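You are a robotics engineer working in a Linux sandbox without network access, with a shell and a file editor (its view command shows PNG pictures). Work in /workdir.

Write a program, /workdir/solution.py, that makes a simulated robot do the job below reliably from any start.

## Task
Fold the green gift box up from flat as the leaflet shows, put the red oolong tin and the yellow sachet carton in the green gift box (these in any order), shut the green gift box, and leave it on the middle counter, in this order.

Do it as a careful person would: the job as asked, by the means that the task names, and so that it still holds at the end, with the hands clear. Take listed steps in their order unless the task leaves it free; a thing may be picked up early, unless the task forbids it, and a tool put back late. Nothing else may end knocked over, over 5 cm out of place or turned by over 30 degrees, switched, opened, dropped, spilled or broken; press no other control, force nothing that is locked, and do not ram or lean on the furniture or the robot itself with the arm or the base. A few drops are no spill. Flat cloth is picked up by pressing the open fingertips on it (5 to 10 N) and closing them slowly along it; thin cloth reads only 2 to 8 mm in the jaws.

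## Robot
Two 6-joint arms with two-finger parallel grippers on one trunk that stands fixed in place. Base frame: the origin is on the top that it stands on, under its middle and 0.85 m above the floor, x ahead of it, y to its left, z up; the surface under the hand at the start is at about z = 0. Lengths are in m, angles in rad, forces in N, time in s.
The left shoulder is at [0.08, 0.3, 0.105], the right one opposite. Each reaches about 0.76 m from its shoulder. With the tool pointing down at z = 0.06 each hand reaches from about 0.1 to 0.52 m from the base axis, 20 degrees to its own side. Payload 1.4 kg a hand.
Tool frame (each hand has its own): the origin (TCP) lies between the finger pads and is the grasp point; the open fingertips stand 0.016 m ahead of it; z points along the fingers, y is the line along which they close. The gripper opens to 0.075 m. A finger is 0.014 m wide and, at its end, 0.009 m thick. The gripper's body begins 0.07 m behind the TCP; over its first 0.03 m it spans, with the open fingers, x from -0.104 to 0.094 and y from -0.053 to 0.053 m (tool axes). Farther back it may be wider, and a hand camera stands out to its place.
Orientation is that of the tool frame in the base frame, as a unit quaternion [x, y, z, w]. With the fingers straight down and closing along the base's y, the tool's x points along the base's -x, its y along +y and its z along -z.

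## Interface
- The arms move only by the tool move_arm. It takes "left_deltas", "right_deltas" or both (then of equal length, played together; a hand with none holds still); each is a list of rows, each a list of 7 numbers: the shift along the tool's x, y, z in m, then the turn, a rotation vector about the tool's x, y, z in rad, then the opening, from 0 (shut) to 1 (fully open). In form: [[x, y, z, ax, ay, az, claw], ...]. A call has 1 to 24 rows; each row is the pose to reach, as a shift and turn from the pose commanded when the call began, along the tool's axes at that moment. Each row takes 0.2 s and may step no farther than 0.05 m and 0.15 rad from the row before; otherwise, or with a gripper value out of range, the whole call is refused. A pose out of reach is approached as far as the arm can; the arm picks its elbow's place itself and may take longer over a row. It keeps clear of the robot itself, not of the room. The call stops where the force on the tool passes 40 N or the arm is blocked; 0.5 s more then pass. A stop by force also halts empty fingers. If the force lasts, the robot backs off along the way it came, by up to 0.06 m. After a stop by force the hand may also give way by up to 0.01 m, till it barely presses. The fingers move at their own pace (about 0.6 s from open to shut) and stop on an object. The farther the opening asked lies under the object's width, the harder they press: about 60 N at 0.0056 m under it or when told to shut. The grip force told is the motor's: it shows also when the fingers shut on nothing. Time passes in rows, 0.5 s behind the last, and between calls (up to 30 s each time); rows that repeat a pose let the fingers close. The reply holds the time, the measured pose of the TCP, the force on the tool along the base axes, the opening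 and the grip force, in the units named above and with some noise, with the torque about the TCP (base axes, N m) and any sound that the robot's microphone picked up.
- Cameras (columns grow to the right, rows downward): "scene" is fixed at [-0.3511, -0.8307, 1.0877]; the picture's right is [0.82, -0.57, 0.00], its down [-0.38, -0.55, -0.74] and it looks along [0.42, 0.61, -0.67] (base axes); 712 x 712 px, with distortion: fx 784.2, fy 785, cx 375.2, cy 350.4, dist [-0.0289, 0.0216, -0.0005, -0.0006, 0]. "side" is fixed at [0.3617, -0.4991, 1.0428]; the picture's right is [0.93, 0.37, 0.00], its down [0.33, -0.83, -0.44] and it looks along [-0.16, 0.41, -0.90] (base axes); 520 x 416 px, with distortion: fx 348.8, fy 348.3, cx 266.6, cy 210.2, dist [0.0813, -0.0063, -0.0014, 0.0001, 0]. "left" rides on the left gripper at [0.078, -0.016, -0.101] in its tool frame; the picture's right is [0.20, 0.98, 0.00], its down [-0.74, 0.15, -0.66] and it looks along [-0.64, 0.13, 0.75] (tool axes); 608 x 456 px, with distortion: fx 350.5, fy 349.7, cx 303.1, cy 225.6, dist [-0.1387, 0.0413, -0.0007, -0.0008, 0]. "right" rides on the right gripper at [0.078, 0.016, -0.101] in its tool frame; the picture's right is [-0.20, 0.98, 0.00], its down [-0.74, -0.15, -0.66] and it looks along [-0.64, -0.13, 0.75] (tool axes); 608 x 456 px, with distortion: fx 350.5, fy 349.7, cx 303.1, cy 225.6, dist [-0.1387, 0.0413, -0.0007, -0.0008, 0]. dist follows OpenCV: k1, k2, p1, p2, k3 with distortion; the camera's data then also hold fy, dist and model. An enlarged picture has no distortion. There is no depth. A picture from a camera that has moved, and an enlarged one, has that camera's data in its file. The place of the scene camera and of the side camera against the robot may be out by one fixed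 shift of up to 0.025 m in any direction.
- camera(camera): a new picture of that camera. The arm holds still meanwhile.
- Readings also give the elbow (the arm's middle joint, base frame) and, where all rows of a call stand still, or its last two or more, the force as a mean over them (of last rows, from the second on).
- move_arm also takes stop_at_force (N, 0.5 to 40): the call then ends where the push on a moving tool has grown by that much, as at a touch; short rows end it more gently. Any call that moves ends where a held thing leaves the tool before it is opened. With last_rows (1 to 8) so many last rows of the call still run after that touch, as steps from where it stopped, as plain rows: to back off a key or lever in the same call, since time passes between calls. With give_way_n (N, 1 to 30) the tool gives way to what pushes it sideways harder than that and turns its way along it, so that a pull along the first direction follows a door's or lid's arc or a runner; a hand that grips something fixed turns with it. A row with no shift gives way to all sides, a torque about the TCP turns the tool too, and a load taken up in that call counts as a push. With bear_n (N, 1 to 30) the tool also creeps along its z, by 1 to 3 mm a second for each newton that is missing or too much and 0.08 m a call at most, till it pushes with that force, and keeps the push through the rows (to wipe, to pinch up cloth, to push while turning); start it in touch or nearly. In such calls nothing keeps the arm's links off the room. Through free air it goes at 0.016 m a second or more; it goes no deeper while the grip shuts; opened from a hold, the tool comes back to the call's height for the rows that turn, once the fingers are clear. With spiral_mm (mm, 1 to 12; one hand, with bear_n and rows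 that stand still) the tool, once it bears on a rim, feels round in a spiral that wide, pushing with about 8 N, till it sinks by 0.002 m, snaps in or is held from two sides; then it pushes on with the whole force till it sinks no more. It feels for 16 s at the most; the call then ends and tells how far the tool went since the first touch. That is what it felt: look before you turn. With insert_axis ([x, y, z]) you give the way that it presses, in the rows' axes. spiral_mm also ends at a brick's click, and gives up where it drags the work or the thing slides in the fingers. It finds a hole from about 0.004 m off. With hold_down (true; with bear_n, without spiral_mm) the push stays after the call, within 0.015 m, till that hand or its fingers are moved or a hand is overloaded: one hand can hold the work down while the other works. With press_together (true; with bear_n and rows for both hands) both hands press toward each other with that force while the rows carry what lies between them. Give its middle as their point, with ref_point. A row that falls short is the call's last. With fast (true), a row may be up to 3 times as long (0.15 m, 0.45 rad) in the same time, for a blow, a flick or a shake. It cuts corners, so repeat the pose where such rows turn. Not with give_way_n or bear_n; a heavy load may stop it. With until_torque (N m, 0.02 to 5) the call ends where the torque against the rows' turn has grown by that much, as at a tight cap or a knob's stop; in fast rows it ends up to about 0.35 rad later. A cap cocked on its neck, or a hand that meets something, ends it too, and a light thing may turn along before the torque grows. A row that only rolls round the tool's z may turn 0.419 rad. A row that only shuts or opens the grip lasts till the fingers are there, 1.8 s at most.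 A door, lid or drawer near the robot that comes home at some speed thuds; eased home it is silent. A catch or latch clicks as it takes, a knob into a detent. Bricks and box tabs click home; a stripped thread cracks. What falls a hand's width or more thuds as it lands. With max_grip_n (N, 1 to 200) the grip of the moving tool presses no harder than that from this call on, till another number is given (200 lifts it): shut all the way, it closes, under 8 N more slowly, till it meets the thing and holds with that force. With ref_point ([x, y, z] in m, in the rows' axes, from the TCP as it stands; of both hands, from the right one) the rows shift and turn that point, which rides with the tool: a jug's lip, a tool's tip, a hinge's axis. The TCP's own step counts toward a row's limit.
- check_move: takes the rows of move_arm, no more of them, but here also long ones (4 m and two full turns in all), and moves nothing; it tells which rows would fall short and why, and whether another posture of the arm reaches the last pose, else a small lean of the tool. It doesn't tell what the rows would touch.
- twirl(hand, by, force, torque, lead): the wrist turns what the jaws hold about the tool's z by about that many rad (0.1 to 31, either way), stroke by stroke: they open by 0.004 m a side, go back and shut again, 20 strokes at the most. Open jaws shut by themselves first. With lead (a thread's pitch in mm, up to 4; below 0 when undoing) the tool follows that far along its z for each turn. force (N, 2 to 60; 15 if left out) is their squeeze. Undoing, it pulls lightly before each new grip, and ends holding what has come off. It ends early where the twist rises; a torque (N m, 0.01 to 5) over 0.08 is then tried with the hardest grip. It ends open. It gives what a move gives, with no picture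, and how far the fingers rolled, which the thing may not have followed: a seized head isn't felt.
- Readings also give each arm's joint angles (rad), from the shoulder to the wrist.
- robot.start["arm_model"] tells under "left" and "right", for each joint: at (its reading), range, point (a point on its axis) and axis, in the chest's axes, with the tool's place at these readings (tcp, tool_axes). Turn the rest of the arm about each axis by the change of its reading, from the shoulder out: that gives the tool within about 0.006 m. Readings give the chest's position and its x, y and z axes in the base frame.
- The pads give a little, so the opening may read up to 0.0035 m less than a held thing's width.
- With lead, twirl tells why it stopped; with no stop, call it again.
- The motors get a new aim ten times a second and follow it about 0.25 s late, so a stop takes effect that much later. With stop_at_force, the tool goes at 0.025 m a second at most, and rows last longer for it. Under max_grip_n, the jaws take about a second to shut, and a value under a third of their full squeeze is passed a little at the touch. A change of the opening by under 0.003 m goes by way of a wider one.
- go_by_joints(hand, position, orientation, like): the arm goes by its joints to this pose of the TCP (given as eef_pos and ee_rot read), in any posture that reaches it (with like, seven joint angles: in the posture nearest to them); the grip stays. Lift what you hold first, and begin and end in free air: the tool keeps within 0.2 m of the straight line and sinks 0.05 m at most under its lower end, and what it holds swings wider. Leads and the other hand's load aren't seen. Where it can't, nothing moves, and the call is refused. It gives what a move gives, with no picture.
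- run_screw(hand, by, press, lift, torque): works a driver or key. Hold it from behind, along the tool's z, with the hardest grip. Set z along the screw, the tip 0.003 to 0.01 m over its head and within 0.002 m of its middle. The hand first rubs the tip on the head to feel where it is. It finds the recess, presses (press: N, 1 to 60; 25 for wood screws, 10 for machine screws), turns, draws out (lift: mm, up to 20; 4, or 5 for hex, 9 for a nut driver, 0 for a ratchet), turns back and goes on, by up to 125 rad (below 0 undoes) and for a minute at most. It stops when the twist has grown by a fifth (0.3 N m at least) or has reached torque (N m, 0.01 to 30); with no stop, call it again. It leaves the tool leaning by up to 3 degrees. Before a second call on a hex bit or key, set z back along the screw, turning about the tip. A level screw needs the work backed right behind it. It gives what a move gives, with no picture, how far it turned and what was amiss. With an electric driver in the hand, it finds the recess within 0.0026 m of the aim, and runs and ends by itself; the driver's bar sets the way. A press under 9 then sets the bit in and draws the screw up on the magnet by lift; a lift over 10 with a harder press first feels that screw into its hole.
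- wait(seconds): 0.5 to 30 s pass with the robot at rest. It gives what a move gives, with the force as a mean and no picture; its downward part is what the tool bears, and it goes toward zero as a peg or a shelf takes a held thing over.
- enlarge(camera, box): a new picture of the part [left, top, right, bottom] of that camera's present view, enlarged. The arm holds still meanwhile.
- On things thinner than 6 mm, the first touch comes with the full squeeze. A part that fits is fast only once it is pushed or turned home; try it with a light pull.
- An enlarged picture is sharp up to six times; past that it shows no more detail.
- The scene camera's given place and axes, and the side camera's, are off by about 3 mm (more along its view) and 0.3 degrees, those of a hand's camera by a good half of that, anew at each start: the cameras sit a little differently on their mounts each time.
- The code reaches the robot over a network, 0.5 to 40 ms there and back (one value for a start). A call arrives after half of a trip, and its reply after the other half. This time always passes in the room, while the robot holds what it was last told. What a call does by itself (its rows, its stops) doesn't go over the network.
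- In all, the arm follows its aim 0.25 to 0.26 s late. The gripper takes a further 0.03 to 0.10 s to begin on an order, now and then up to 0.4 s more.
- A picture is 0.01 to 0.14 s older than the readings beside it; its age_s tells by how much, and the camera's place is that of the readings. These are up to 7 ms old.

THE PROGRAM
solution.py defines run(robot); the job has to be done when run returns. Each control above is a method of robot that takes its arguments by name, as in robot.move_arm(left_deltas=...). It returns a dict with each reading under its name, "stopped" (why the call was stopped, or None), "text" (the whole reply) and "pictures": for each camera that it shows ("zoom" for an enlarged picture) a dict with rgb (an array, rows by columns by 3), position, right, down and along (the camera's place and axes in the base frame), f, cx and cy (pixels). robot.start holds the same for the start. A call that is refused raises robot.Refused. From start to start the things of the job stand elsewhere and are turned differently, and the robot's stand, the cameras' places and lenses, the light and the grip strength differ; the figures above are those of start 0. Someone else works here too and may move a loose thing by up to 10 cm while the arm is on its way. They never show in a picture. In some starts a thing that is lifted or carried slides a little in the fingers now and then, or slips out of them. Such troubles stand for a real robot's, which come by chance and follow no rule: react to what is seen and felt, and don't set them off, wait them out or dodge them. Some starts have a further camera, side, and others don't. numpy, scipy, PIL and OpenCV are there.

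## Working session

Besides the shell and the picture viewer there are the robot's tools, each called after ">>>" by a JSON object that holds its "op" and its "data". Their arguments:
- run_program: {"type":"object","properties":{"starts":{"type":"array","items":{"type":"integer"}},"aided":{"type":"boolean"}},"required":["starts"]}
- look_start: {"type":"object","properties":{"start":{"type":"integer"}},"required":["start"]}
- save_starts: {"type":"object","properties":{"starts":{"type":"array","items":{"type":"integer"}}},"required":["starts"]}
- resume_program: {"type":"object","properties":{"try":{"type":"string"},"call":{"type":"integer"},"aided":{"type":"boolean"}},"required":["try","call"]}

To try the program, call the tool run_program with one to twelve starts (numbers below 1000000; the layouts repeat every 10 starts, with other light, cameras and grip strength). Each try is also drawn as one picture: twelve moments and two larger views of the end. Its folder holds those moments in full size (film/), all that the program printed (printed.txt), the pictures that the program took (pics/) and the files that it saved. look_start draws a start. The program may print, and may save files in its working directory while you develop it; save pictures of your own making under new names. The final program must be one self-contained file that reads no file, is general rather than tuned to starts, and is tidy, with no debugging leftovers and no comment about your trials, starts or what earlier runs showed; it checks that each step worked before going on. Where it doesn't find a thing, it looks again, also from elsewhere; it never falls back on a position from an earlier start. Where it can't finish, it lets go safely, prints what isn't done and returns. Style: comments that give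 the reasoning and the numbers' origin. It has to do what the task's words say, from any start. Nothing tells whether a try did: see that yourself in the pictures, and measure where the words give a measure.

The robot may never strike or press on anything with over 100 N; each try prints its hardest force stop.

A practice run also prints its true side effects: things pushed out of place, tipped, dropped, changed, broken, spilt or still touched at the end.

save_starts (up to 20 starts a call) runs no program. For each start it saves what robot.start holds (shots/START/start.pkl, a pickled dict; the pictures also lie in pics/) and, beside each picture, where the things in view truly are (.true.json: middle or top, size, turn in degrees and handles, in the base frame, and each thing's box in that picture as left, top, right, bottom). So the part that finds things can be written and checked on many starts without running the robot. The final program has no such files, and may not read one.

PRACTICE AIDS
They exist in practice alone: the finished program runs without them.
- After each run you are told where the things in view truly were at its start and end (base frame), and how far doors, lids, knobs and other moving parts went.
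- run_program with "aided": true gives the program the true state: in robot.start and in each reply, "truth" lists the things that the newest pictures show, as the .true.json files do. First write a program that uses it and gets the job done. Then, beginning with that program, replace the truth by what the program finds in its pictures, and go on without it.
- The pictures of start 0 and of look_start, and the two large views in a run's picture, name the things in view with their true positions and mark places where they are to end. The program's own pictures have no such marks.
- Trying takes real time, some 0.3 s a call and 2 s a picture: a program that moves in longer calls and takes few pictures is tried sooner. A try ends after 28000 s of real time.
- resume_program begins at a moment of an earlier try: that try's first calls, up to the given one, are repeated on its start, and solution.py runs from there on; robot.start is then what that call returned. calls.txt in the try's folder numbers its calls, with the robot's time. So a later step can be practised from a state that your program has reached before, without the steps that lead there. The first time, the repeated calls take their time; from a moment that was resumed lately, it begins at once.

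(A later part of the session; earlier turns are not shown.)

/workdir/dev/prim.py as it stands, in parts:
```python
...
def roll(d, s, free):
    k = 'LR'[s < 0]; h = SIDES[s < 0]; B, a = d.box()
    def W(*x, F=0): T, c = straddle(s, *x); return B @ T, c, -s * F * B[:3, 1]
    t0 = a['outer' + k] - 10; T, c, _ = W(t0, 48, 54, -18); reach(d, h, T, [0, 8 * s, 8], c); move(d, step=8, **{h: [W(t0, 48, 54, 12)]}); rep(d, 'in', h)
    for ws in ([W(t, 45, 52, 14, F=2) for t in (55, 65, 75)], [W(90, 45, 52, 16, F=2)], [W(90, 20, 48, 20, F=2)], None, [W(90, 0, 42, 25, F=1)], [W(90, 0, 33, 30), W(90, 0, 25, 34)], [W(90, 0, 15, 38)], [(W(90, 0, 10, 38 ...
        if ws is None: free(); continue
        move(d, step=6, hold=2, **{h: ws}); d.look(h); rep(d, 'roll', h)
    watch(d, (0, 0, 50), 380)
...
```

```bash
cd /workdir
cat dev/box.py dev/lib1.py dev/lib2.py
```

```text
import cv2
import numpy as np
from scipy.spatial.transform import Rotation as Rot
CARD = 3.0
def _both(half): return half + [(u, -v) for u, v in half[::-1]]
def _panels():
    notch = [(-112.5 + 11 * np.cos(a), 11 * np.sin(a)) for a in np.radians([15, 45, 70, 90])]
    P = {'floor': (None, None, _both([(-51.4, 83.3), (51.4, 83.3)])),
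         'front': ('floor', (-51.4, 0), _both(notch + [(-112.5, 80), (-51.4, 80)])),
         'back': ('floor', (51.4, 0), _both([(51.4, 80), (112.5, 80)])),
         'lid': ('back', (112.5, 0), _both([(112.5, 72.3), (212.1, 72.3)])),
         'tuck': ('lid', (212.1, 0), _both([(212.1, 67), (246, 67), (253.7, 65.5), (260.1, 61.1), (264.5, 54.7), (266, 47)]))}
    ear = [(54.5, 80), (54.5, 123), (58.5, 127.3), (93.5, 127.3), (108, 103), (109.7, 80)]
    wing = [(114, 72.3), (118, 87), (127, 100), (140, 112), (155.5, 122.5), (185.5, 122.5), (204, 72.3)]
    for s, k in ((1, 'L'), (-1, 'R')):
        m = lambda pts, t=1: [(t * u, s * v) for u, v in pts]
        P['fear' + k] = ('front', (0, s * 80), m(ear, -1))
        P['bear' + k] = ('back', (0, s * 80), m(ear))
        P['wing' + k] = ('lid', (0, s * 72.3), m(wing))
        P['outer' + k] = ('floor', (0, s * 83.3), m([(-52, 83.3), (-52, 144.3), (52, 144.3), (52, 83.3)]))
        P['top' + k] = ('outer' + k, (0, s * 144.3), m([(-48.5, 144.3), (-48.5, 151), (48.5, 151), (48.5, 144.3)]))
        P['inner' + k] = ('top' + k, (0, s * 151), m([(-48.2, 151), (-45, 209.5), (-10, 209.5), (-8, 212.5), (8, 212.5), (10, 209.5), (45, 209.5), (48.2, 151)]))
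    return P
PANELS = _panels(); NAMES = list(PANELS); HINGES = NAMES[1:]
def pose(p=(0, 0, 0), R=np.eye(3)):
    T = np.eye(4); T[:3, :3] = R; T[:3, 3] = p; return T
def rot(v): return cv2.Rodrigues(np.asarray(v, float))[0]
def apply(T, P): return np.asarray(P, float) @ T[:3, :3].T + T[:3, 3]
def inv(T): return pose(-T[:3, :3].T @ T[:3, 3], T[:3, :3].T)
def flat_pose(x, y, yaw): return pose((x, y, 0), rot([0, 0, np.radians(yaw)]))
def hinge(n):
    c = np.array([*PANELS[n][1], CARD / 2]); out = np.sign([c[0], c[1], 0])
    return c, np.cross(out, [0, 0, 1.]), out
HINGE = {n: hinge(n) for n in HINGES}
def fold(B, ang):
    T = {'floor': B}
    for n in HINGES:
        c, a, _ = HINGE[n]; R = rot(a * np.radians(ang.get(n, 0)))
        T[n] = T[PANELS[n][0]] @ pose(c - R @ c, R)
    return T
RES = 4
def _raster():
    im = np.full((460 * RES, 400 * RES), 255, np.uint8)
    for i, n in enumerate(NAMES):
        cv2.fillPoly(im, [np.round(((np.array(PANELS[n][2]) + [120, 230]) * RES - .5) * 16).astype(np.int32)], i, shift=4)
    return im
RASTER = _raster()
def label(u, v):
    return RASTER[np.clip((v + 230) * RES, 0, 460 * RES - 1).astype(int), np.clip((u + 120) * RES, 0, 400 * RES - 1).astype(int)]
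def cast(T, eye, D):
    "first face along each ray: distance, panel (-1 none), and whether it is a printed face (else a cut edge)"
    t = np.full(len(D), np.inf); who = np.full(len(D), -1); face = np.zeros(len(D), bool)
    for i, n in enumerate(NAMES):
        R = T[n][:3, :3]; e = (eye - T[n][:3, 3]) @ R; d = D @ R
        dz = np.where(abs(d[:, 2]) < 1e-9, 1e-9, d[:, 2])
        for z, out in ((CARD, 1), (0, -1)):
            s = (z - e[2]) / dz
            hit = (s > 0) & (s < t) & (label(e[0] + s * d[:, 0], e[1] + s * d[:, 1]) == i)
            t[hit] = s[hit]; who[hit] = i; face[hit] = (e[2] - z) * out > 0
    return t, who, face
def _rims(step=3.):
    out = []
    for i, n in enumerate(NAMES):
        poly = np.array(PANELS[n][2], float)
        for a, b in zip(poly, np.roll(poly, -1, 0)):
            L = np.linalg.norm(b - a)
            if L < 6: continue
            t = (b - a) / L; k = max(1, int((L - 3) / step))
            for s in 1.5 + (np.arange(k) + .5) * (L - 3) / k:
                p = a + t * s; m = np.array([-t[1], t[0]])
                if label(*(p + m * .8)) == i: m = -m
                if label(*(p + m * .8)) == 255: out.append((i, *p, *m))
    return np.array(out)
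RIMS = _rims()
class Cam:
    def __init__(s, c):
        s.rgb = c['rgb']; s.T = pose(np.array(c['position']) * 1e3, Rot.from_matrix(np.c_[c['right'], c['down'], c['along']]).as_matrix())
        s.f = np.array([c['f'], c.get('fy', c['f'])]); s.c = np.array([c['cx'], c['cy']]); s.k = np.array(c.get('dist', [0] * 5), float)
        s.size = np.array(s.rgb.shape[1::-1])
    def pix(s, P, T=None):
        Q = apply(inv(s.T if T is None else T), P); z = np.maximum(Q[..., 2], 1e-6)
        x, y = np.clip(Q[..., 0] / z, -1.6, 1.6), np.clip(Q[..., 1] / z, -1.6, 1.6)
        k1, k2, p1, p2, k3 = s.k; r = x * x + y * y; g = 1 + r * (k1 + r * (k2 + r * k3))
        return np.stack([x * g + 2 * p1 * x * y + p2 * (r + 2 * x * x), y * g + p1 * (r + 2 * y * y) + 2 * p2 * x * y], -1) * s.f + s.c
    def rays(s, uv, T=None):
        q = cv2.undistortPoints(((np.asarray(uv, float) - s.c) / s.f).reshape(-1, 1, 2), np.eye(3), s.k)[:, 0]
        D = np.c_[q, np.ones(len(q))] @ (s.T if T is None else T)[:3, :3].T
        return D / np.linalg.norm(D, axis=1)[:, None]
def edges(cam, C, T):
    "visible rim points where a printed face borders on something that is not green"
    eye = C[:3, 3]; idx = RIMS[:, 0].astype(int); M = np.array([T[n] for n in NAMES])[idx]
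    ez = np.einsum('ij,ij->i', eye - M[:, :3, 3], M[:, :3, 2])
    L = np.c_[RIMS[:, 1:3], np.where(ez > CARD / 2, CARD, 0)]; N = np.c_[RIMS[:, 3:], np.zeros(len(L))]
    P = np.einsum('ijk,ik->ij', M[:, :3, :3], L) + M[:, :3, 3]; N = np.einsum('ijk,ik->ij', M[:, :3, :3], N)
    uv = cam.pix(P, C); t = cam.pix(P + np.cross(N, M[:, :3, 2]), C) - uv
    n = np.c_[-t[:, 1], t[:, 0]] / (np.linalg.norm(t, axis=1)[:, None] + 1e-9)
    n *= np.sign(np.sum(n * (cam.pix(P + N, C) - uv), 1))[:, None]
    ok = (uv > 5).all(1) & (uv < cam.size - 6).all(1) & (np.linalg.norm(t, axis=1) > .1)
    idx, L, P, uv, n = idx[ok], L[ok], P[ok], uv[ok], n[ok]
    if not len(idx): return idx, L, uv, n
    _, who, face = cast(T, eye, cam.rays(uv - 2.5 * n, C)); ok = (who == idx) & face
    _, who, face = cast(T, eye, cam.rays(uv + 2 * n, C)); ok &= ~face
    return idx[ok], L[ok], uv[ok], n[ok]
def greenness(rgb):
    f = rgb.astype(np.float32) + 4
    return np.log(f[..., 1]) - .5 * np.log(f[..., 0] * f[..., 2]), f[..., 1] - .5 * (f[..., 0] + f[..., 2])
def seek(g, ch, uv, n, k):
    s = np.arange(-k - 4, k + 4.1, .5); Q = (uv[:, None] + s[None, :, None] * n[:, None]).astype(np.float32)
    G, C = (cv2.remap(im, Q[..., 0], Q[..., 1], 1, borderMode=cv2.BORDER_REPLICATE) for im in (g, ch))
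    e = (C[:, 6:-10] - C[:, 10:-6]) * (G[:, 3:-13] - G[:, 13:-3] > .5) * (1 - .4 * abs(s[8:-8]) / k)
    i = np.argmax(e, 1); r = np.arange(len(i))[:, None]; j = i[:, None] + np.arange(3, 13)
    w = np.maximum(C[r, j] - C[r, j + 1], 0) ** 2 + 1e-9
    return np.sum(w * (s[j] + .25), 1) / w.sum(1), e[r[:, 0], i] > 0
def fitcam(cam, B, ang, piv, ks=(30, 18, 10, 6, 4, 4)):
    "true camera pose against a known box"
    from scipy.optimize import least_squares
    T = fold(B, ang); g, ch = greenness(cam.rgb); g = np.clip(g / .25, 0, 1); x = np.zeros(6)
    def C(x): R = rot(x[3:]); return pose(piv - R @ piv + x[:3], R) @ cam.T
    for k in ks:
        idx, L, uv, n = edges(cam, C(x), T)
        if len(idx) < 10: return cam.T, x, 9, 0, uv
        d, ok = seek(g, ch, uv, n, k)
        M = np.array([T[m] for m in NAMES])[idx[ok]]; P = np.einsum('ijk,ik->ij', M[:, :3, :3], L[ok]) + M[:, :3, 3]
        tg = (uv + d[:, None] * n)[ok]; n = n[ok]
        r = least_squares(lambda x: np.r_[np.sum((cam.pix(P, C(x)) - tg) * n, 1), x[:3] / 10, x[3:] / .1], x, loss='cauchy', f_scale=max(.7, k / 6), x_scale=[1] * 3 + [.005] * 3); x = r.x
    return C(x), x, np.median(abs(r.fun)), int(ok.sum()), uv
TRUE = {'front wall': 'front', 'back wall': 'back', 'lid': 'lid', 'tuck flap': 'tuck'}
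for _s, _k in (('left', 'L'), ('right', 'R')):
    TRUE.update({_s + ' ' + a: b + _k for a, b in (('front ear', 'fear'), ('back ear', 'bear'), ('lid wing', 'wing'), ('outer wall', 'outer'), ('wall top', 'top'), ('inner wall', 'inner'))})
def from_truth(things):
    th = {t['name']: t for t in things}; b = th['green gift box']
    return flat_pose(b['centre'][0] * 1e3, b['centre'][1] * 1e3, b['yaw'] + 90), {v: th['green gift box ' + k]['now'] for k, v in TRUE.items() if 'green gift box ' + k in th}
import json, pickle, time, glob
np.set_printoptions(precision=1, suppress=True, linewidth=200)
SIDES = ('left', 'right')
X, Y, Z = np.eye(3)
def unit(v): return np.asarray(v, float) / np.linalg.norm(v)
def turn(axis, deg): return rot(unit(axis) * np.radians(deg))
def rv(R): return Rot.from_matrix(R).as_rotvec()
def tool(z, x):
    z = unit(z); x = unit(x - z * np.dot(x, z)); return np.c_[x, np.cross(z, x), z]
def lean(d, t): return unit(d) * np.sin(np.radians(t)) - Z * np.cos(np.radians(t))
def at(p, R, tip=(0, 0, 16)): return pose(np.asarray(p, float) - R @ tip, R)
def about(c, axis, deg): R = turn(axis, deg); return pose(c - R @ c, R)
def mix(A, B, f): return pose(A[:3, 3] + f * (B[:3, 3] - A[:3, 3]), A[:3, :3] @ rot(f * rv(A[:3, :3].T @ B[:3, :3])))
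def reading(r, h): return pose(np.array(r[h + '_eef_pos']) * 1e3, Rot.from_quat(r[h + '_ee_rot']).as_matrix())
FOOT = {'left': np.array([60., 300, 105]), 'right': np.array([60., -300, 105])}
L1, L2, BEND, L4, L5, OFF = 264., 252.3, .2403, 74., 166.4, 43.9
LO = np.array([-2.58, -1.5359, .0349, -1.5359, -1.5359, -2.0595]); HI = np.array([2.58, 2.0595, 3.0543, 1.5359, 1.5359, 2.0595])
def rz(a): c, s = np.cos(a), np.sin(a); return np.array([[c, -s, 0], [s, c, 0], [0, 0, 1]])
def ry(a): c, s = np.cos(a), np.sin(a); return np.array([[c, 0, s], [0, 1, 0], [-s, 0, c]])
def rx(a): c, s = np.cos(a), np.sin(a); return np.array([[1, 0, 0], [0, c, -s], [0, s, c]])
def canon(h, j):
    m = -1 if h == 'left' else 1
    return np.array([m * j[0], j[1], j[3], j[4], m * (j[5] - np.pi / 2), m * j[6]])
def fk(h, q, full=False):
    A = rz(q[0]); S = FOOT[h] + A @ [20, 0, 0]
    E = S + A @ ry(q[1]) @ [0, 0, L1]
    W = E + A @ ry(q[1] + q[2] - BEND) @ [0, 0, L2]
    B = A @ ry(q[1] + q[2] + q[3]); P5 = W + B @ [0, 0, L4]
    R = B @ rx(q[4]) @ rz(q[5]); p = P5 + R @ [OFF, 0, L5]
    return (pose(p, R), S, E, W, P5, A, B) if full else pose(p, R)
def ik(h, T):
    p, R = T[:3, 3], T[:3, :3]
    P5 = p - R @ [OFF, 0, L5] - FOOT[h]
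    q1 = np.arctan2(P5[1], P5[0]); M = rz(-q1) @ R
    q5 = -np.arcsin(M[1, 2]); pitch = np.arctan2(M[0, 2], M[2, 2]) % (2 * np.pi)
    q6 = np.arctan2(M[1, 0], M[1, 1])
    r = np.hypot(P5[0], P5[1]) - 20 - L4 * np.sin(pitch); z = P5[2] - L4 * np.cos(pitch)
    c = (r * r + z * z - L1 * L1 - L2 * L2) / (2 * L1 * L2)
    e = np.arccos(np.clip(c, -1, 1)); q2 = np.arctan2(r, z) - np.arctan2(L2 * np.sin(e), L1 + L2 * np.cos(e))
    q = np.array([q1, q2, e + BEND, pitch - q2 - e - BEND, q5, q6])
    return q, min(np.min(q - LO), np.min(HI - q), (.97 - c) * 4)
class Short(Exception): pass
class Dev:
    def __init__(s, robot):
        s.s0 = robot.start; s.r = robot; s.log = []; s.n = 0; s.last = robot.start; s.truth = {}; s.keep = {}
        s.cmd = {h: reading(robot.start, h) for h in SIDES}; s.claw = {h: 1. for h in SIDES}
        s.note(robot.start, 'start')
    def note(s, r, what, **kw):
        if 'left_eef_pos' in r: s.last = r
        for t in r.get('truth', []) or []: s.truth[t['name']] = t
        e = {k: v for k, v in r.items() if k != 'pictures'}
        e.update(what=what, n=s.n, kw=kw, state=pickle.dumps((s.cmd, s.claw, s.keep)), pics=list(r.get('pictures', {})))
        s.log.append(e)
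    def save(s): pickle.dump(s.log, open('log.pkl', 'wb'))
    def call(s, name, **kw):
        if s.log: s.log[-1]['state'] = s.state0 if hasattr(s, 'state0') else pickle.dumps((s.cmd, s.claw, s.keep))
        s.__dict__.pop('state0', None)
        s.n += 1; r = getattr(s.r, name)(**kw); s.note(r, name, **kw)
        for l in r['text'].split('\n'):
            if any(w in l for w in ('sound', 'click', 'heard', 'thud', 'short', 'clear')): print('NOTE', s.n, l[:250])
        return r
    def mark(s): s.__dict__.setdefault('state0', pickle.dumps((s.cmd, s.claw, s.keep)))
    def read(s, h): return reading(s.last, h)
    def width(s, h): return s.last[h + '_gripper_width'] * 1e3
    def show(s, h, tag=''):
        C, M = s.cmd[h], s.read(h)
        print(s.n, tag, h[0], 't%.0f' % s.last['time_s'], 'at', M[:3, 3], 'lag', M[:3, 3] - C[:3, 3], np.degrees(rv(M[:3, :3] @ C[:3, :3].T)), 'F', np.round(s.last[h + '_wrist_force']), 'w%.1f' % s.width(h), 'g%.0f' % s.last[h + '_finger_force'], (s.last['stopped'] or '')[:80])
    def joints(s, h, T):
        s.state0 = pickle.dumps((s.cmd, s.claw, s.keep)); s.cmd[h] = T.copy()
        return s.call('go_by_joints', hand=h, position=(T[:3, 3] / 1e3).tolist(), orientation=Rot.from_matrix(T[:3, :3]).as_quat().tolist())
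    def go(s, step=40, rad=.14, hold=0, **kw):
        ways = {h: kw.pop(h) for h in SIDES if h in kw}; rows = {h: [] for h in ways}
        cur = {h: (s.cmd[h], s.claw[h]) for h in ways}
        for i in range(len(next(iter(ways.values())))):
            nxt = {}
            for h in ways:
                w = ways[h][i]; w = w if isinstance(w, tuple) else (w, None)
                nxt[h] = tuple(c if x is None else x for c, x in zip(cur[h], w))
            k = max(1, *[int(np.ceil(max(np.linalg.norm(nxt[h][0][:3, 3] - cur[h][0][:3, 3]) / step, np.linalg.norm(rv(cur[h][0][:3, :3].T @ nxt[h][0][:3, :3])) / rad) - 1e-9)) for h in ways])
            for j in range(1, k + 1):
                for h in ways: rows[h].append((mix(cur[h][0], nxt[h][0], j / k), cur[h][1] + j / k * (nxt[h][1] - cur[h][1])))
            cur = nxt
        for h in ways: rows[h] += [rows[h][-1]] * hold
        for a in range(0, len(next(iter(rows.values()))), 24):
            args = {}; s.mark()
            for h in ways:
                part = rows[h][a:a + 24]; I = inv(s.cmd[h])
                args[h + '_deltas'] = [[*map(float, (I @ T)[:3, 3] / 1e3), *map(float, rv((I @ T)[:3, :3])), float(np.clip(c, 0, 1))] for T, c in part]
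                s.cmd[h], s.claw[h] = part[-1]
            r = s.call('move_arm', **args, **kw)
            if 'out of reach' in r['text']: raise Short()
            if r['stopped']:
                print('STOP', s.n, r['stopped'][:130])
                for h in (SIDES if '40 N' in r['stopped'] else ways): s.cmd[h] = s.read(h)
                break
        return r
    def look(s, h): return Cam(s.call('camera', camera=h)['pictures'][h])
    def zoom(s, p, size=200, cam='scene'):
        c = Cam(s.s0['pictures'][cam]); x, y = c.pix(np.array(p, float)); k = c.f[0] * size / np.linalg.norm(p - c.T[:3, 3]) / 2; W, H = c.size
        return s.call('enlarge', camera=cam, box=[int(max(0, x - k)), int(max(0, y - k * H / W)), int(min(W, x + k)), int(min(H, y + k * H / W))])
    def box(s): return from_truth(s.truth.values())
    def changed(s, a):
        old = s.__dict__.setdefault('shown', {}); new = {n: v for n, v in sorted(a.items()) if abs(v - old.get(n, 0)) > 1.4}; old.update(new)
        return ' '.join('%s=%.0f' % x for x in new.items())
    def angles(s):
        B, a = s.box(); b = s.truth['green gift box']
        return '%s %.0f t%s | ' % (np.array(b['centre']) * 1e3, b['yaw'] + 90, b['tilt']) + s.changed(a)
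def resume(robot, name, n):
    f = glob.glob('/workdir/runs/%s*' % name)[0]; log = pickle.load(open(f + '/log.pkl', 'rb'))
    d = Dev.__new__(Dev); d.r = robot; d.n = n; d.log = [x for x in log if x['n'] <= n]; d.truth = {}
    d.cmd, d.claw, d.keep = pickle.loads(d.log[-1]['state'])
    for x in d.log:
        if 'left_eef_pos' in x: d.last = x
        for t in x.get('truth', []) or []: d.truth[t['name']] = t
    d.s0 = pickle.load(open('/workdir/shots/%s/start.pkl' % f.split('start')[-1].split('_')[0], 'rb'))
    return d
SLACK = np.radians([.35, .2, .35, 1.35, .52, .48])
GIVE = 1 / np.array([200, 400, 280, 14, 15, 10.])
TIP = np.array([0, 0, 16.]); NIL = np.zeros(3)
def up(z): return pose([0, 0, z])
def D(a): return np.array([np.cos(np.radians(a)), np.sin(np.radians(a)), 0])
def ori(az, t, cam): return turn(np.cross(D(az), Z), t) @ tool(-Z, D(cam))
def gravq(h, q):
    T, S, E, W, P5, A, B = fk(h, q, True); ax = [Z, A[:, 1], A[:, 1], A[:, 1], B[:, 0], T[:3, 2]]; pt = [FOOT[h], S, E, W, P5, P5]
    ms = [(1.2, (S + E) / 2, 2), (1., (E + W) / 2, 3), (.5, (W + P5) / 2, 4), (.4, P5, 5), (.8, P5 + T[:3, 2] * 70, 6)]
    return np.array([sum(9.81 * m * ((p - pt[j])[0] * ax[j][1] - (p - pt[j])[1] * ax[j][0]) for m, p, k in ms if j < k) / 1e3 for j in range(6)])
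def off(h, y, q): return np.radians(y[:6] + np.r_[0, y[9:13], 0] * gravq(h, q))
def stand(h, y): R = rot(np.radians([*y[16:18], 0])); return pose(FOOT[h] - R @ FOOT[h] + y[13:16], R)
def real(h, y, q): return stand(h, y) @ fk(h, q + off(h, y, q))
def levers(h, q):
    T, S, E, W, P5, A, B = fk(h, q, True); ax = np.array([Z, A[:, 1], A[:, 1], A[:, 1], B[:, 0], T[:3, 2]])
    return np.cross(ax, apply(T, TIP) - np.array([FOOT[h], S, E, W, P5, P5])) / 1e3
def flex(y): return np.radians([0, *y[9:13], 0])
def load(d, h):
    "joint torques beyond friction, from how far the joints trail their command"
    e = ik(h, d.cmd[h])[0] - ik(h, d.read(h))[0]; return np.sign(e) * np.maximum(abs(e) - SLACK, 0) / GIVE
def true(d, h):
    y = d.keep['cal'][h]; return real(h, y, ik(h, d.read(h))[0] - flex(y) * load(d, h))
def way(w): w = w if isinstance(w, tuple) else (w,); return w + (None,) * (3 - len(w))
def move(d, step=35, rad=.08, hold=0, ff=True, **kw):
    "waypoints: pose or (pose, claw, force that the tip is to exert); None keeps the last"
    ways = {h: kw.pop(h) for h in SIDES if h in kw}; rows = {h: [] for h in ways}; K = d.keep; d.mark()
    for h in ways: K.setdefault('aim', {}).setdefault(h, true(d, h)); K.setdefault('dir', {}).setdefault(h, np.zeros(6)); K.setdefault('F', {}).setdefault(h, NIL)
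    cur = {h: (K['aim'][h], d.claw[h], K['F'][h]) for h in ways}
    for i in range(len(next(iter(ways.values())))):
        nxt = {h: tuple(c if x is None else x for c, x in zip(cur[h], way(ways[h][i]))) for h in ways}
        k = max(1, *[int(np.ceil(max(np.linalg.norm(nxt[h][0][:3, 3] - cur[h][0][:3, 3]) / step, np.linalg.norm(rv(cur[h][0][:3, :3].T @ nxt[h][0][:3, :3])) / rad, np.linalg.norm((nxt[h][2] - cur[h][2]) * np.array([1, 1, .2])) / 2) - 1e-9)) for h in ways])
        for j in range(1, k + 1):
            for h in ways: rows[h].append((mix(cur[h][0], nxt[h][0], j / k), *[cur[h][m] + j / k * (nxt[h][m] - cur[h][m]) for m in (1, 2)]))
        cur = nxt
    out = {}
    for h in ways:
        y = K['cal'][h]; qr = K.setdefault('q', {}).get(h, ik(h, d.read(h))[0]); e = K['dir'][h]; out[h] = []; low = 9
        for T, c, F in rows[h]:
            q, m = ik(h, inv(stand(h, y)) @ T); q = q - off(h, y, q)
            go = abs(q - qr) > .0015
            e = np.where(go, np.sign(q - qr), e * .5); qr = np.where(go, q, qr)
            q = q + e * SLACK * ff + (GIVE + flex(y)) * (levers(h, q) @ F); low = min(low, m + .1, (HI - q).min(), (q - LO).min())
            out[h].append((fk(h, q), c))
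        if low < .03: print('!! reach', h, round(low, 2))
        K['dir'][h] = e; K['aim'][h] = cur[h][0]; K['F'][h] = cur[h][2]; K['q'][h] = qr
    r = d.go(step=49, rad=.148, hold=hold, **out, **kw)
    if r['stopped']:
        for h in (SIDES if '40 N' in r['stopped'] else ways): K['aim'][h] = true(d, h); K['F'][h] = NIL
    return r
def lifted(h, T, z):
    for k in range(12):
        U = up(max(0, z - T[2, 3])) @ T; rad = unit((U[:3, 3] - FOOT[h]) * [1, 1, 0])
        U[:3, :3] = turn(np.cross(rad, Z), 4 * k) @ U[:3, :3]
        if ik(h, U)[1] > .12: return U
    return U
def travel(d, h, T, claw=None, up=100):
    "up, over by joints, down"
    A = d.keep.get('aim', {}).get(h, true(d, h)); a, b = lifted(h, A, up), lifted(h, T, up); qa, qb = ik(h, a)[0], ik(h, b)[0]
    if np.linalg.norm(A[:3, 3] - T[:3, 3]) < 60: return move(d, **{h: [(T, claw)]})
    n = int(np.ceil(max(np.linalg.norm(a[:3, 3] - b[:3, 3]) / 33, np.linalg.norm(rv(a[:3, :3].T @ b[:3, :3])) / .075))) + 1; mid = []
    for f in np.linspace(0, 1, n)[1:]:
        M = fk(h, qa + f * (qb - qa)); M[2, 3] = a[2, 3] + f * (b[2, 3] - a[2, 3]); mid.append((M, claw))
    return move(d, **{h: [a] + mid + [(T, claw)]})
def home(d, h, z=130): travel(d, h, pose([300, 290 if h == 'left' else -290, 130], np.diag([-1., 1, -1])), up=z)
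def seen(d, h):
    "box pose in this hand's calibrated frame (truth angles)"
    cam = d.look(h); M = d.read(h); T = true(d, h)
    cam.T = T @ pose(d.keep['cal'][h][6:9]) @ inv(M) @ cam.T
    B, a = d.box(); C, x, m, n, uv = fitcam(cam, B, a, T[:3, 3], ks=(14, 8, 5, 4))
    print(d.n, 'seen', h[0], x[:3], np.degrees(x[3:]), '%.2f' % m, n)
    return pose(-x[:3]) @ B if m < .5 and n > 30 else B
```

```bash
cd /workdir; cat dev/lib3.py; cat dev/b.sh; for e in 19 32 33 34; do echo "--- e$e"; cat dev/e$e.py; done; grep -n "^def " dev/prim.py
```

```text
def spin(k, a):
    R = np.zeros((len(a), 3, 3)); i, j = (k + 1) % 3, (k + 2) % 3
    R[:, k, k] = 1; R[:, i, i] = R[:, j, j] = np.cos(a); R[:, j, i] = np.sin(a); R[:, i, j] = -np.sin(a); return R
def _hand():
    finger = [(x, r, 16 - b, r + 1) for b, r, back, n in ((4, 4, 3, 2), (13, 4, 8, 2), (24, 4.5, 19, 3), (37, 7, 30, 3), (52, 9, 45, 4), (68, 11, 77, 5)) for x in np.linspace(-back, 7 - r, n)]
    body = [(x, y, -79, 15) for x in np.linspace(-90, -4, 5) for y in (-35, -12, 12, 35)]
    body += [(-44, 0, z, 34) for z in (-112, -140)] + [(80, 0, -114, 30), (15, 0, -115, 16), (42, 0, -115, 16)]
    return np.array(finger, float), np.array(body, float)
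FINGER, PALM = _hand()
RADII = np.r_[FINGER[:, 3], FINGER[:, 3], PALM[:, 3], 35, 44, 62, [38] * 10, [48] * 2]
NHAND = 2 * len(FINGER) + len(PALM)
def balls(h, Q, w):
    "centres of the balls that stand for arm and hand, for each row of joint angles; w is the opening"
    Q = np.atleast_2d(Q); A = spin(2, Q[:, 0]); link = lambda a: A @ spin(1, a)
    S = FOOT[h] + A[:, :, 0] * 20; E = S + link(Q[:, 1])[:, :, 2] * L1; W = E + link(Q[:, 1] + Q[:, 2] - BEND)[:, :, 2] * L2
    B = link(Q[:, 1:4].sum(1)); P5 = W + B[:, :, 2] * L4; R = B @ spin(0, Q[:, 4]) @ spin(2, Q[:, 5])
    F = FINGER[:, :3] + [0, w / 2, 0]; H = np.r_[F, F * [1, -1, 1], PALM[:, :3]] + [OFF, 0, L5]
    arm = [P5, P5 - 62 * B[:, :, 0], W + link(Q[:, 1] + Q[:, 2]) @ [14, 0, 4]] + [W + f * (E - W) for f in (.2, .4, .6, .8, 1)] + [E + f * (S - E) for f in (.2, .4, .6, .8, 1)] + [0 * S + FOOT[h] - z * Z for z in (35, 70)]
    return np.concatenate([P5[:, None] + H @ R.transpose(0, 2, 1), np.stack(arm, 1)], 1)
FAR = np.array([cv2.distanceTransform(np.pad((RASTER[::4, ::4] != i).astype(np.uint8), 80, constant_values=1), cv2.DIST_L2, 5) for i in range(len(NAMES))])
def apart(P, Q, rp, rq):
    return (np.sqrt(np.maximum((P * P).sum(-1)[..., None] + (Q * Q).sum(-1)[..., None, :] - 2 * P @ np.swapaxes(Q, -1, -2), 0)) - rq).min(-1) - rp
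PAD = np.r_[[7] * 2 * len(FINGER), [0] * 20, 9, 9, 15, 0, 0, 0, 0, -7]
def rod(P, a, b):
    u = b - a; t = np.clip(((P - a) * u).sum(-1) / (u * u).sum(-1), 0, 1); return np.linalg.norm(P - a - t[..., None] * u, axis=-1)
def room(h, Q, w, world):
    "gap from each ball to each obstacle, by name"
    P = balls(h, Q, w)[:, :NHAND + 8]; r = RADII[:NHAND + 8]; out = {}
    for i, n in enumerate(NAMES):
        L = apply(inv(world['box'][n]), P)
        side = FAR[i][np.clip(L[..., 1] + 310, 0, 619).astype(int), np.clip(L[..., 0] + 200, 0, 559).astype(int)]
        out[n] = np.hypot(side, np.maximum(abs(L[..., 2] - CARD / 2) - CARD / 2, 0)) - r
    for n, (T, half) in world['items'].items(): out[n] = np.linalg.norm(np.maximum(abs(apply(inv(T), P)) - half, 0), axis=-1) - r
    out['counter'] = P[..., 2] - r
    out['leaflet'] = (world['leaflet'] + .45 * P[..., 2] - P[..., 0]) * .91 - r - 5
    A = balls(h, Q, 75); P75 = A[:, :NHAND + 3]; F = FOOT[h]
    out['body'] = np.min([rod(P75, F - 100 * Z, F - 31 * Z) - 62, rod(P75, A[:, NHAND + 12, None], A[:, NHAND + 7, None]) - 45, rod(P75, 26 * Z, 27 * Z) - 50,
                          rod(P75, np.array([16, 0, 60]), np.array([-116, 0, 400])) - 19, np.linalg.norm(P75 - [-17, F[1], -2], axis=-1) - 138], 0) - r[:NHAND + 3] - PAD
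    for k, (q, width) in world['arms'].items():
        if k != h: out['other arm'] = apart(P, balls(k, q, width), r, RADII) - 8
    return out
def least(gaps): return np.min([g.min(1) for g in gaps.values()], 0)
def plan(h, q0, q1, w, world, want=14):
    "joint path with room all along: straight if that will do, else bent at two points found by random search"
    f = np.linspace(0, 1, 31); reach = np.array([300, 350, 300, 240, 170, 80.])
    def paths(V):
        K = np.concatenate([np.zeros((len(V), 1, 6)), V, np.zeros((len(V), 1, 6))], 1)
        bend = np.array([np.interp(f, [0, .2, .5, .8, 1], e) for e in np.eye(5)])
        return q0 + f[:, None] * (q1 - q0) + np.einsum('kf,nkj->nfj', bend, K)
    ends = np.minimum(least(room(h, [q0, q1], w, world)), want)
    def cost(V):
        Q = paths(V); gap = least(room(h, Q.reshape(-1, 6), w, world)).reshape(len(V), -1)
        step = np.linalg.norm(np.diff(Q, axis=1) * reach, axis=2); s = np.c_[np.zeros(len(V)), np.cumsum(step, 1)]
        need = np.minimum(want, np.minimum(ends[0] + .12 * s, ends[1] + .12 * (s[:, -1:] - s)))
        lack = np.maximum(need - gap, 0) + 300 * np.maximum(np.maximum(LO + .05 - Q, Q - HI + .05), 0).sum(2)
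        return s[:, -1] + (lack[:, 1:] * (step + 10)).sum(1) * 2, lack.max(1)
    rng = np.random.default_rng(0); V = np.zeros((1, 3, 6)); c, lack = cost(V); spread = np.ones((3, 6)) * 70 / reach
    for it in range(30):
        if lack[0] < 1 and (it == 0 or it > 4): break
        U = V[0] + (rng.normal(size=(24, 3, 6)) * .6 + rng.normal(size=(24, 1, 6)) * .8) * spread * rng.choice([.15, .4, 1], (24, 1, 1))
        U = np.r_[V[:1], U, V[:1] * .85]; c, lack = cost(U); o = np.argsort(c); V, lack = U[o], lack[o]
    return paths(V[:1])[0], lack[0]
def scene(d, B=None, ang=None):
    b, a = d.box(); items = {}
    for n in ('red oolong tin', 'yellow sachet carton'):
        t = d.truth[n]; items[n] = (pose(np.array(t['centre']) * 1e3, rz(np.radians(t['yaw']))), np.array(t['size']) * 500)
    return dict(box=fold(b if B is None else B, a if ang is None else ang), items=items, leaflet=d.keep.get('leaflet', 400), arms={k: (ik(k, d.keep.get('aim', {}).get(k, d.read(k)))[0], 75 * d.claw[k]) for k in SIDES})
def travel(d, h, T, claw=None, up=None):
    A = d.keep.get('aim', {}).get(h, true(d, h)); c = d.claw[h] if claw is None else claw; t = time.process_time()
    Q, lack = plan(h, ik(h, A)[0], ik(h, T)[0], 75 * max(c, d.claw[h]), scene(d))
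    if lack > 3: print('!! tight route', h, '%.0f' % lack, '%.1fs' % (time.process_time() - t))
    Ts = [fk(h, q) for q in Q]; keep = [Ts[0]]
    for a, b in zip(Ts[1:], Ts[2:]):
        if np.linalg.norm(b[:3, 3] - keep[-1][:3, 3]) > 34 or np.linalg.norm(rv(b[:3, :3].T @ keep[-1][:3, :3])) > .11: keep.append(a)
    return move(d, rad=.115, **{h: [(K, c) for K in keep[1:] + [T]]})
def tell(h, T, w, world, skip=(), near=12):
    q, m = ik(h, T); g = room(h, q, w, world); tips = np.r_[FINGER[:, 2], FINGER[:, 2]] > -near - 1
    o = {n: (np.r_[v[0, :len(tips)][~tips], v[0, len(tips):]] if n in skip or n == 'counter' else v[0]).min() for n, v in g.items()}; o['ik'] = m * 150
    return o, 'q%s ' % np.degrees(q).round().astype(int) + ' '.join('%s:%.0f' % x for x in sorted(o.items(), key=lambda x: x[1])[:4] if x[1] < 30)
def best(d, h, B, pts, states, skip, oris=None, n=3):
    k = 'left' if h == 'right' else 'right'; out = []; Ws = []
    for a, T, w in states: W = scene(d, B, a); W['arms'][k] = (ik(k, T)[0], w); Ws.append(W)
    for p in pts:
        for o in oris or [(az, t, (az + 180 + c) % 360) for az in range(0, 360, 20) for t in (15, 28, 40) for c in (-90, -60, -30, 0, 30, 60, 90)]:
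            H = at(apply(B, p), B[:3, :3] @ ori(*o))
            if ik(h, H)[1] < .15: continue
            out.append((*min((round(float(v), 1), m) for W in Ws for m, v in tell(h, H, 0, W, skip, 25)[0].items()), p, o))
    for x in sorted(out, reverse=True)[:n]: print(x)
#!/bin/bash
cd /workdir/dev; cat box.py lib1.py lib2.py lib3.py "$@" > ../solution.py; python3 undef.py ../solution.py; mkdir -p /workdir/bak; cp *.py /workdir/bak/
--- e19
FROM = ('037_start9', 62)
RF = lambda th: turn(X, -np.interp(th, [45, 90, 120], [0, 25, 30])) @ tool(lean(X, np.interp(th, [45, 90, 144], [-3, 0, 15])), Y)
def job(d):
    B = d.box()[0]; h = 'left'; move(d, right=[pose([0, -90, 20]) @ d.keep['aim']['right']])
    move(d, step=12, left=[flat_pose(213, 40, -28) @ inv(B) @ d.keep['aim'][h]]); watch(d, (100, 0, 80), 420); rep(d, 'drag', h)
    A = d.keep['aim'][h]; move(d, left=[(A, .4), (A, .4), A @ pose([0, 0, -45])]); watch(d, (100, 0, 80), 420); B = d.box()[0]
    travel(d, 'left', B @ at([-125, 45, 40], ori(0, 0, 90)), 0)
    hold(d, 'right', apply(B, [8, -35, 3]), B[:3, :3] @ ori(140, 28, 260), force=28)
    lift(d, 'left', 'front', 38, RF, (20, 45), N=8)
    lift(d, 'left', 'front', 38, RF, (45, 90, 144), N=6, wait=6); watch(d, (0, 0, 50), 380)
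    leave(d, 'right', (0, 0, 10)); travel(d, 'left', at([250, 280, 120], ori(0, 0, 180)))
    h = 'right'; B, a = d.box(); G = earpinch('bearR', 42)
    def P(th, B=B): return fold(B, dict(back=th))['back'] @ G
    t0 = a['back']; travel(d, h, P(t0) @ pose([0, 0, -45]), .4); move(d, step=10, right=[P(t0)]); rep(d, 'open', h)
    move(d, hold=4, right=[(P(t0), 0)]); d.look(h); rep(d, 'shut', h)
    to = flat_pose(280, 60, -10)
    def Q(th): return P(th, mix(B, to, np.clip((th - 70) / 50, 0, 1)))
    sweep(d, h, Q, (t0, 70, 100, 125, 145), lambda t: -3 * Z); d.call('wait', seconds=6)
    to2 = flat_pose(240, 30, 0)
    move(d, step=12, right=[P(t, to) for t in np.linspace(145, 87, 7)] + [(P(87, to2), None, NIL)]); watch(d, (0, 0, 70), 400)
    A = d.keep['aim'][h]; move(d, right=[(A, .35), (A, .35), A @ pose([0, 0, -50])]); watch(d, (0, 0, 70), 400)
--- e32
FROM = ('044_start9', 127)
def job(d):
    park(d, 'left'); backfold(d, flat_pose(255, 15, 0))
--- e33
FROM = ('066_start9', 148)
def job(d):
    d.truth['green gift box back wall']['now'] = 89
    wallhold(d, 'right', flat_pose(242, -35, 0), 2); letgo(d, 'right'); flaphold(d, 1)
    lift1(d, 1, [(0, t) for t in (12, 24, 36, 50)], [7, 5, 5, 4]); leave(d, 'right', (-8, -8, 15))
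    wallhold(d, 'right'); ear(d, 'bearL'); ear(d, 'fearL'); raiseside(d, 1); roll5(d, 1)
--- e34
FROM = ('067_start9', 218)
def job(d):
    upback(d, 1); roll5(d, 1)
1:def begin(robot):
4:def corner(R, w, *dirs):
7:def watch(d, p=(150, 0, 30), size=330):
9:def tips(d, h, B=None): return apply(inv(d.box()[0] if B is None else B) @ true(d, h), TIP)
10:def rep(d, t, *hs):
12:def touches(d, Ts, force=8):
18:def pull(d, to):
25:def hold(d, h, p, R, force=25, claw=0):
30:def leave(d, h, off=(0, 0, 40), claw=None):
33:def bent(n, th): return {n: th / 2, 'top' + n[-1]: th / 2} if n[:5] == 'inner' else {n: th}
34:def total(a, n): return a[n] + a.get('top' + n[-1], 0) if n[:5] == 'inner' else a[n]
35:def arc(n, along, R, drop, th):
39:def lift(d, h, n, along, R, ths, N=7, wait=0, rest=None):
54:def earpinch(n, be, r=38, v=98):
57:def run(robot):
63:def sweep(d, h, P, ths, F=None, n=5, look=(30, 0, 70), size=380, name=''):
66:def wingpush(B, th, off=0):
71:def behind(ang, n, along, R, z):
80:def push(d, h, n, along, R, radius, ths, rest=84, F=1.5):
87:def against(ang, n, p, R, w=0, side=-1):
93:def earpoint(n, r=36, z=22): return (1 if n[0] == 'b' else -1) * (51.4 + z), (1 if n[-1] == 'L' else -1) * (80 + r)
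94:def mirror(s, az, t, cam): return ori(s * az, t, s * cam)
95:def drag(d, h, to, v=35):
102:def ear(d, n, top=148, wait=5):
111:def holder(d, h, v=40):
113:def park(d, h): travel(d, h, at([250, 270 if h == 'left' else -270, 120], ori(0, 0, 180)))
114:def flaphold(d, h):
116:def wallgrip(s, a, v=48, t=25): return at(apply(fold(np.eye(4), a)['front'], [-51.4 - 38, s * v, 1.5]), turn(Y, 0) @ mirror(-s, 90, t, 270))
117:def wallhold(d, h, force=10):
120:def letgo(d, h, claw=.35, back=45):
122:def earpoint(n, r=40, z=11): return (1 if n[0] == 'b' else -1) * (51.4 + z), (1 if n[-1] == 'L' else -1) * (80 + r)
124:def ear(d, n, top=142, wait=5):
133:def park(d, h): travel(d, h, at([230, 250 if h == 'left' else -250, 90], ori(0, 0, 150 if h == 'left' else 210)))
135:def wallhold(d, h, to, force=10):
139:def wallgrip(s, a, v=48, t=28, th=81):
141:def shift(d, h, to, force=10):
144:def reach(d, h, T, off, claw=None):
147:def ear(d, n, top=128, wait=5):
156:def RI(s): return lambda th: turn(Y, -np.interp(th, [45, 100], [0, 24])) @ tool(lean(-s * Y, np.interp(th, [45, 90, 144, 180], [-3, 0, 12, 8])), -X)
157:def RO(s): return lambda th: turn(Y, -np.interp(th, [0, 20, 50], [12, 22, 30])) @ tool(lean(-s * Y, np.interp(th, [45, 90], [-3, 15])), -X)
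158:def jaw(s, p, tilt, w, fwd=30):
161:def straddle(s, th, tilt, w, depth, u=-3):
164:def floorhold(d, h):
166:def crease(d, s):
172:def roll(d, s, free):
181:def floorhold(d, h):
183:def sideway(d, s, a):
191:def roll2(d, s, free):
203:def against(ang, n, p, R, w=0, side=-1, anchor=TIP):
209:def over(s, th, ps, r, tilt, fwd, u, w=42):
213:def side(d, s, free):
237:def over(s, th, ph, ps, r, tilt, fwd, u, w):
241:def side(d, s, free):
259:def again(d, **kw):
265:def held(s, th, x, tilt, fwd=12, u=-4):
269:def topfold(d, s, TH=80):
291:def roll3(d, s, free):
304:def roll4(d, s, free):
319:def upright(d, h, th=92):
324:def earhold(d, h, th=90):
329:def lift1(d, s, path, Ns, along=-20):
342:def backfold(d, to, top=156):
355:def wallhold(d, h, to=None, force=10, t=38):
359:def ear(d, n, top=135, wait=5):
368:def raiseside(d, s, TH=90):
383:def roll5(d, s, free=None):
396:def flaphold(d, s):
398:def straddle(s, th, tilt, w, depth, u=8, fwd=40):
401:def upback(d, s, th=93):
```

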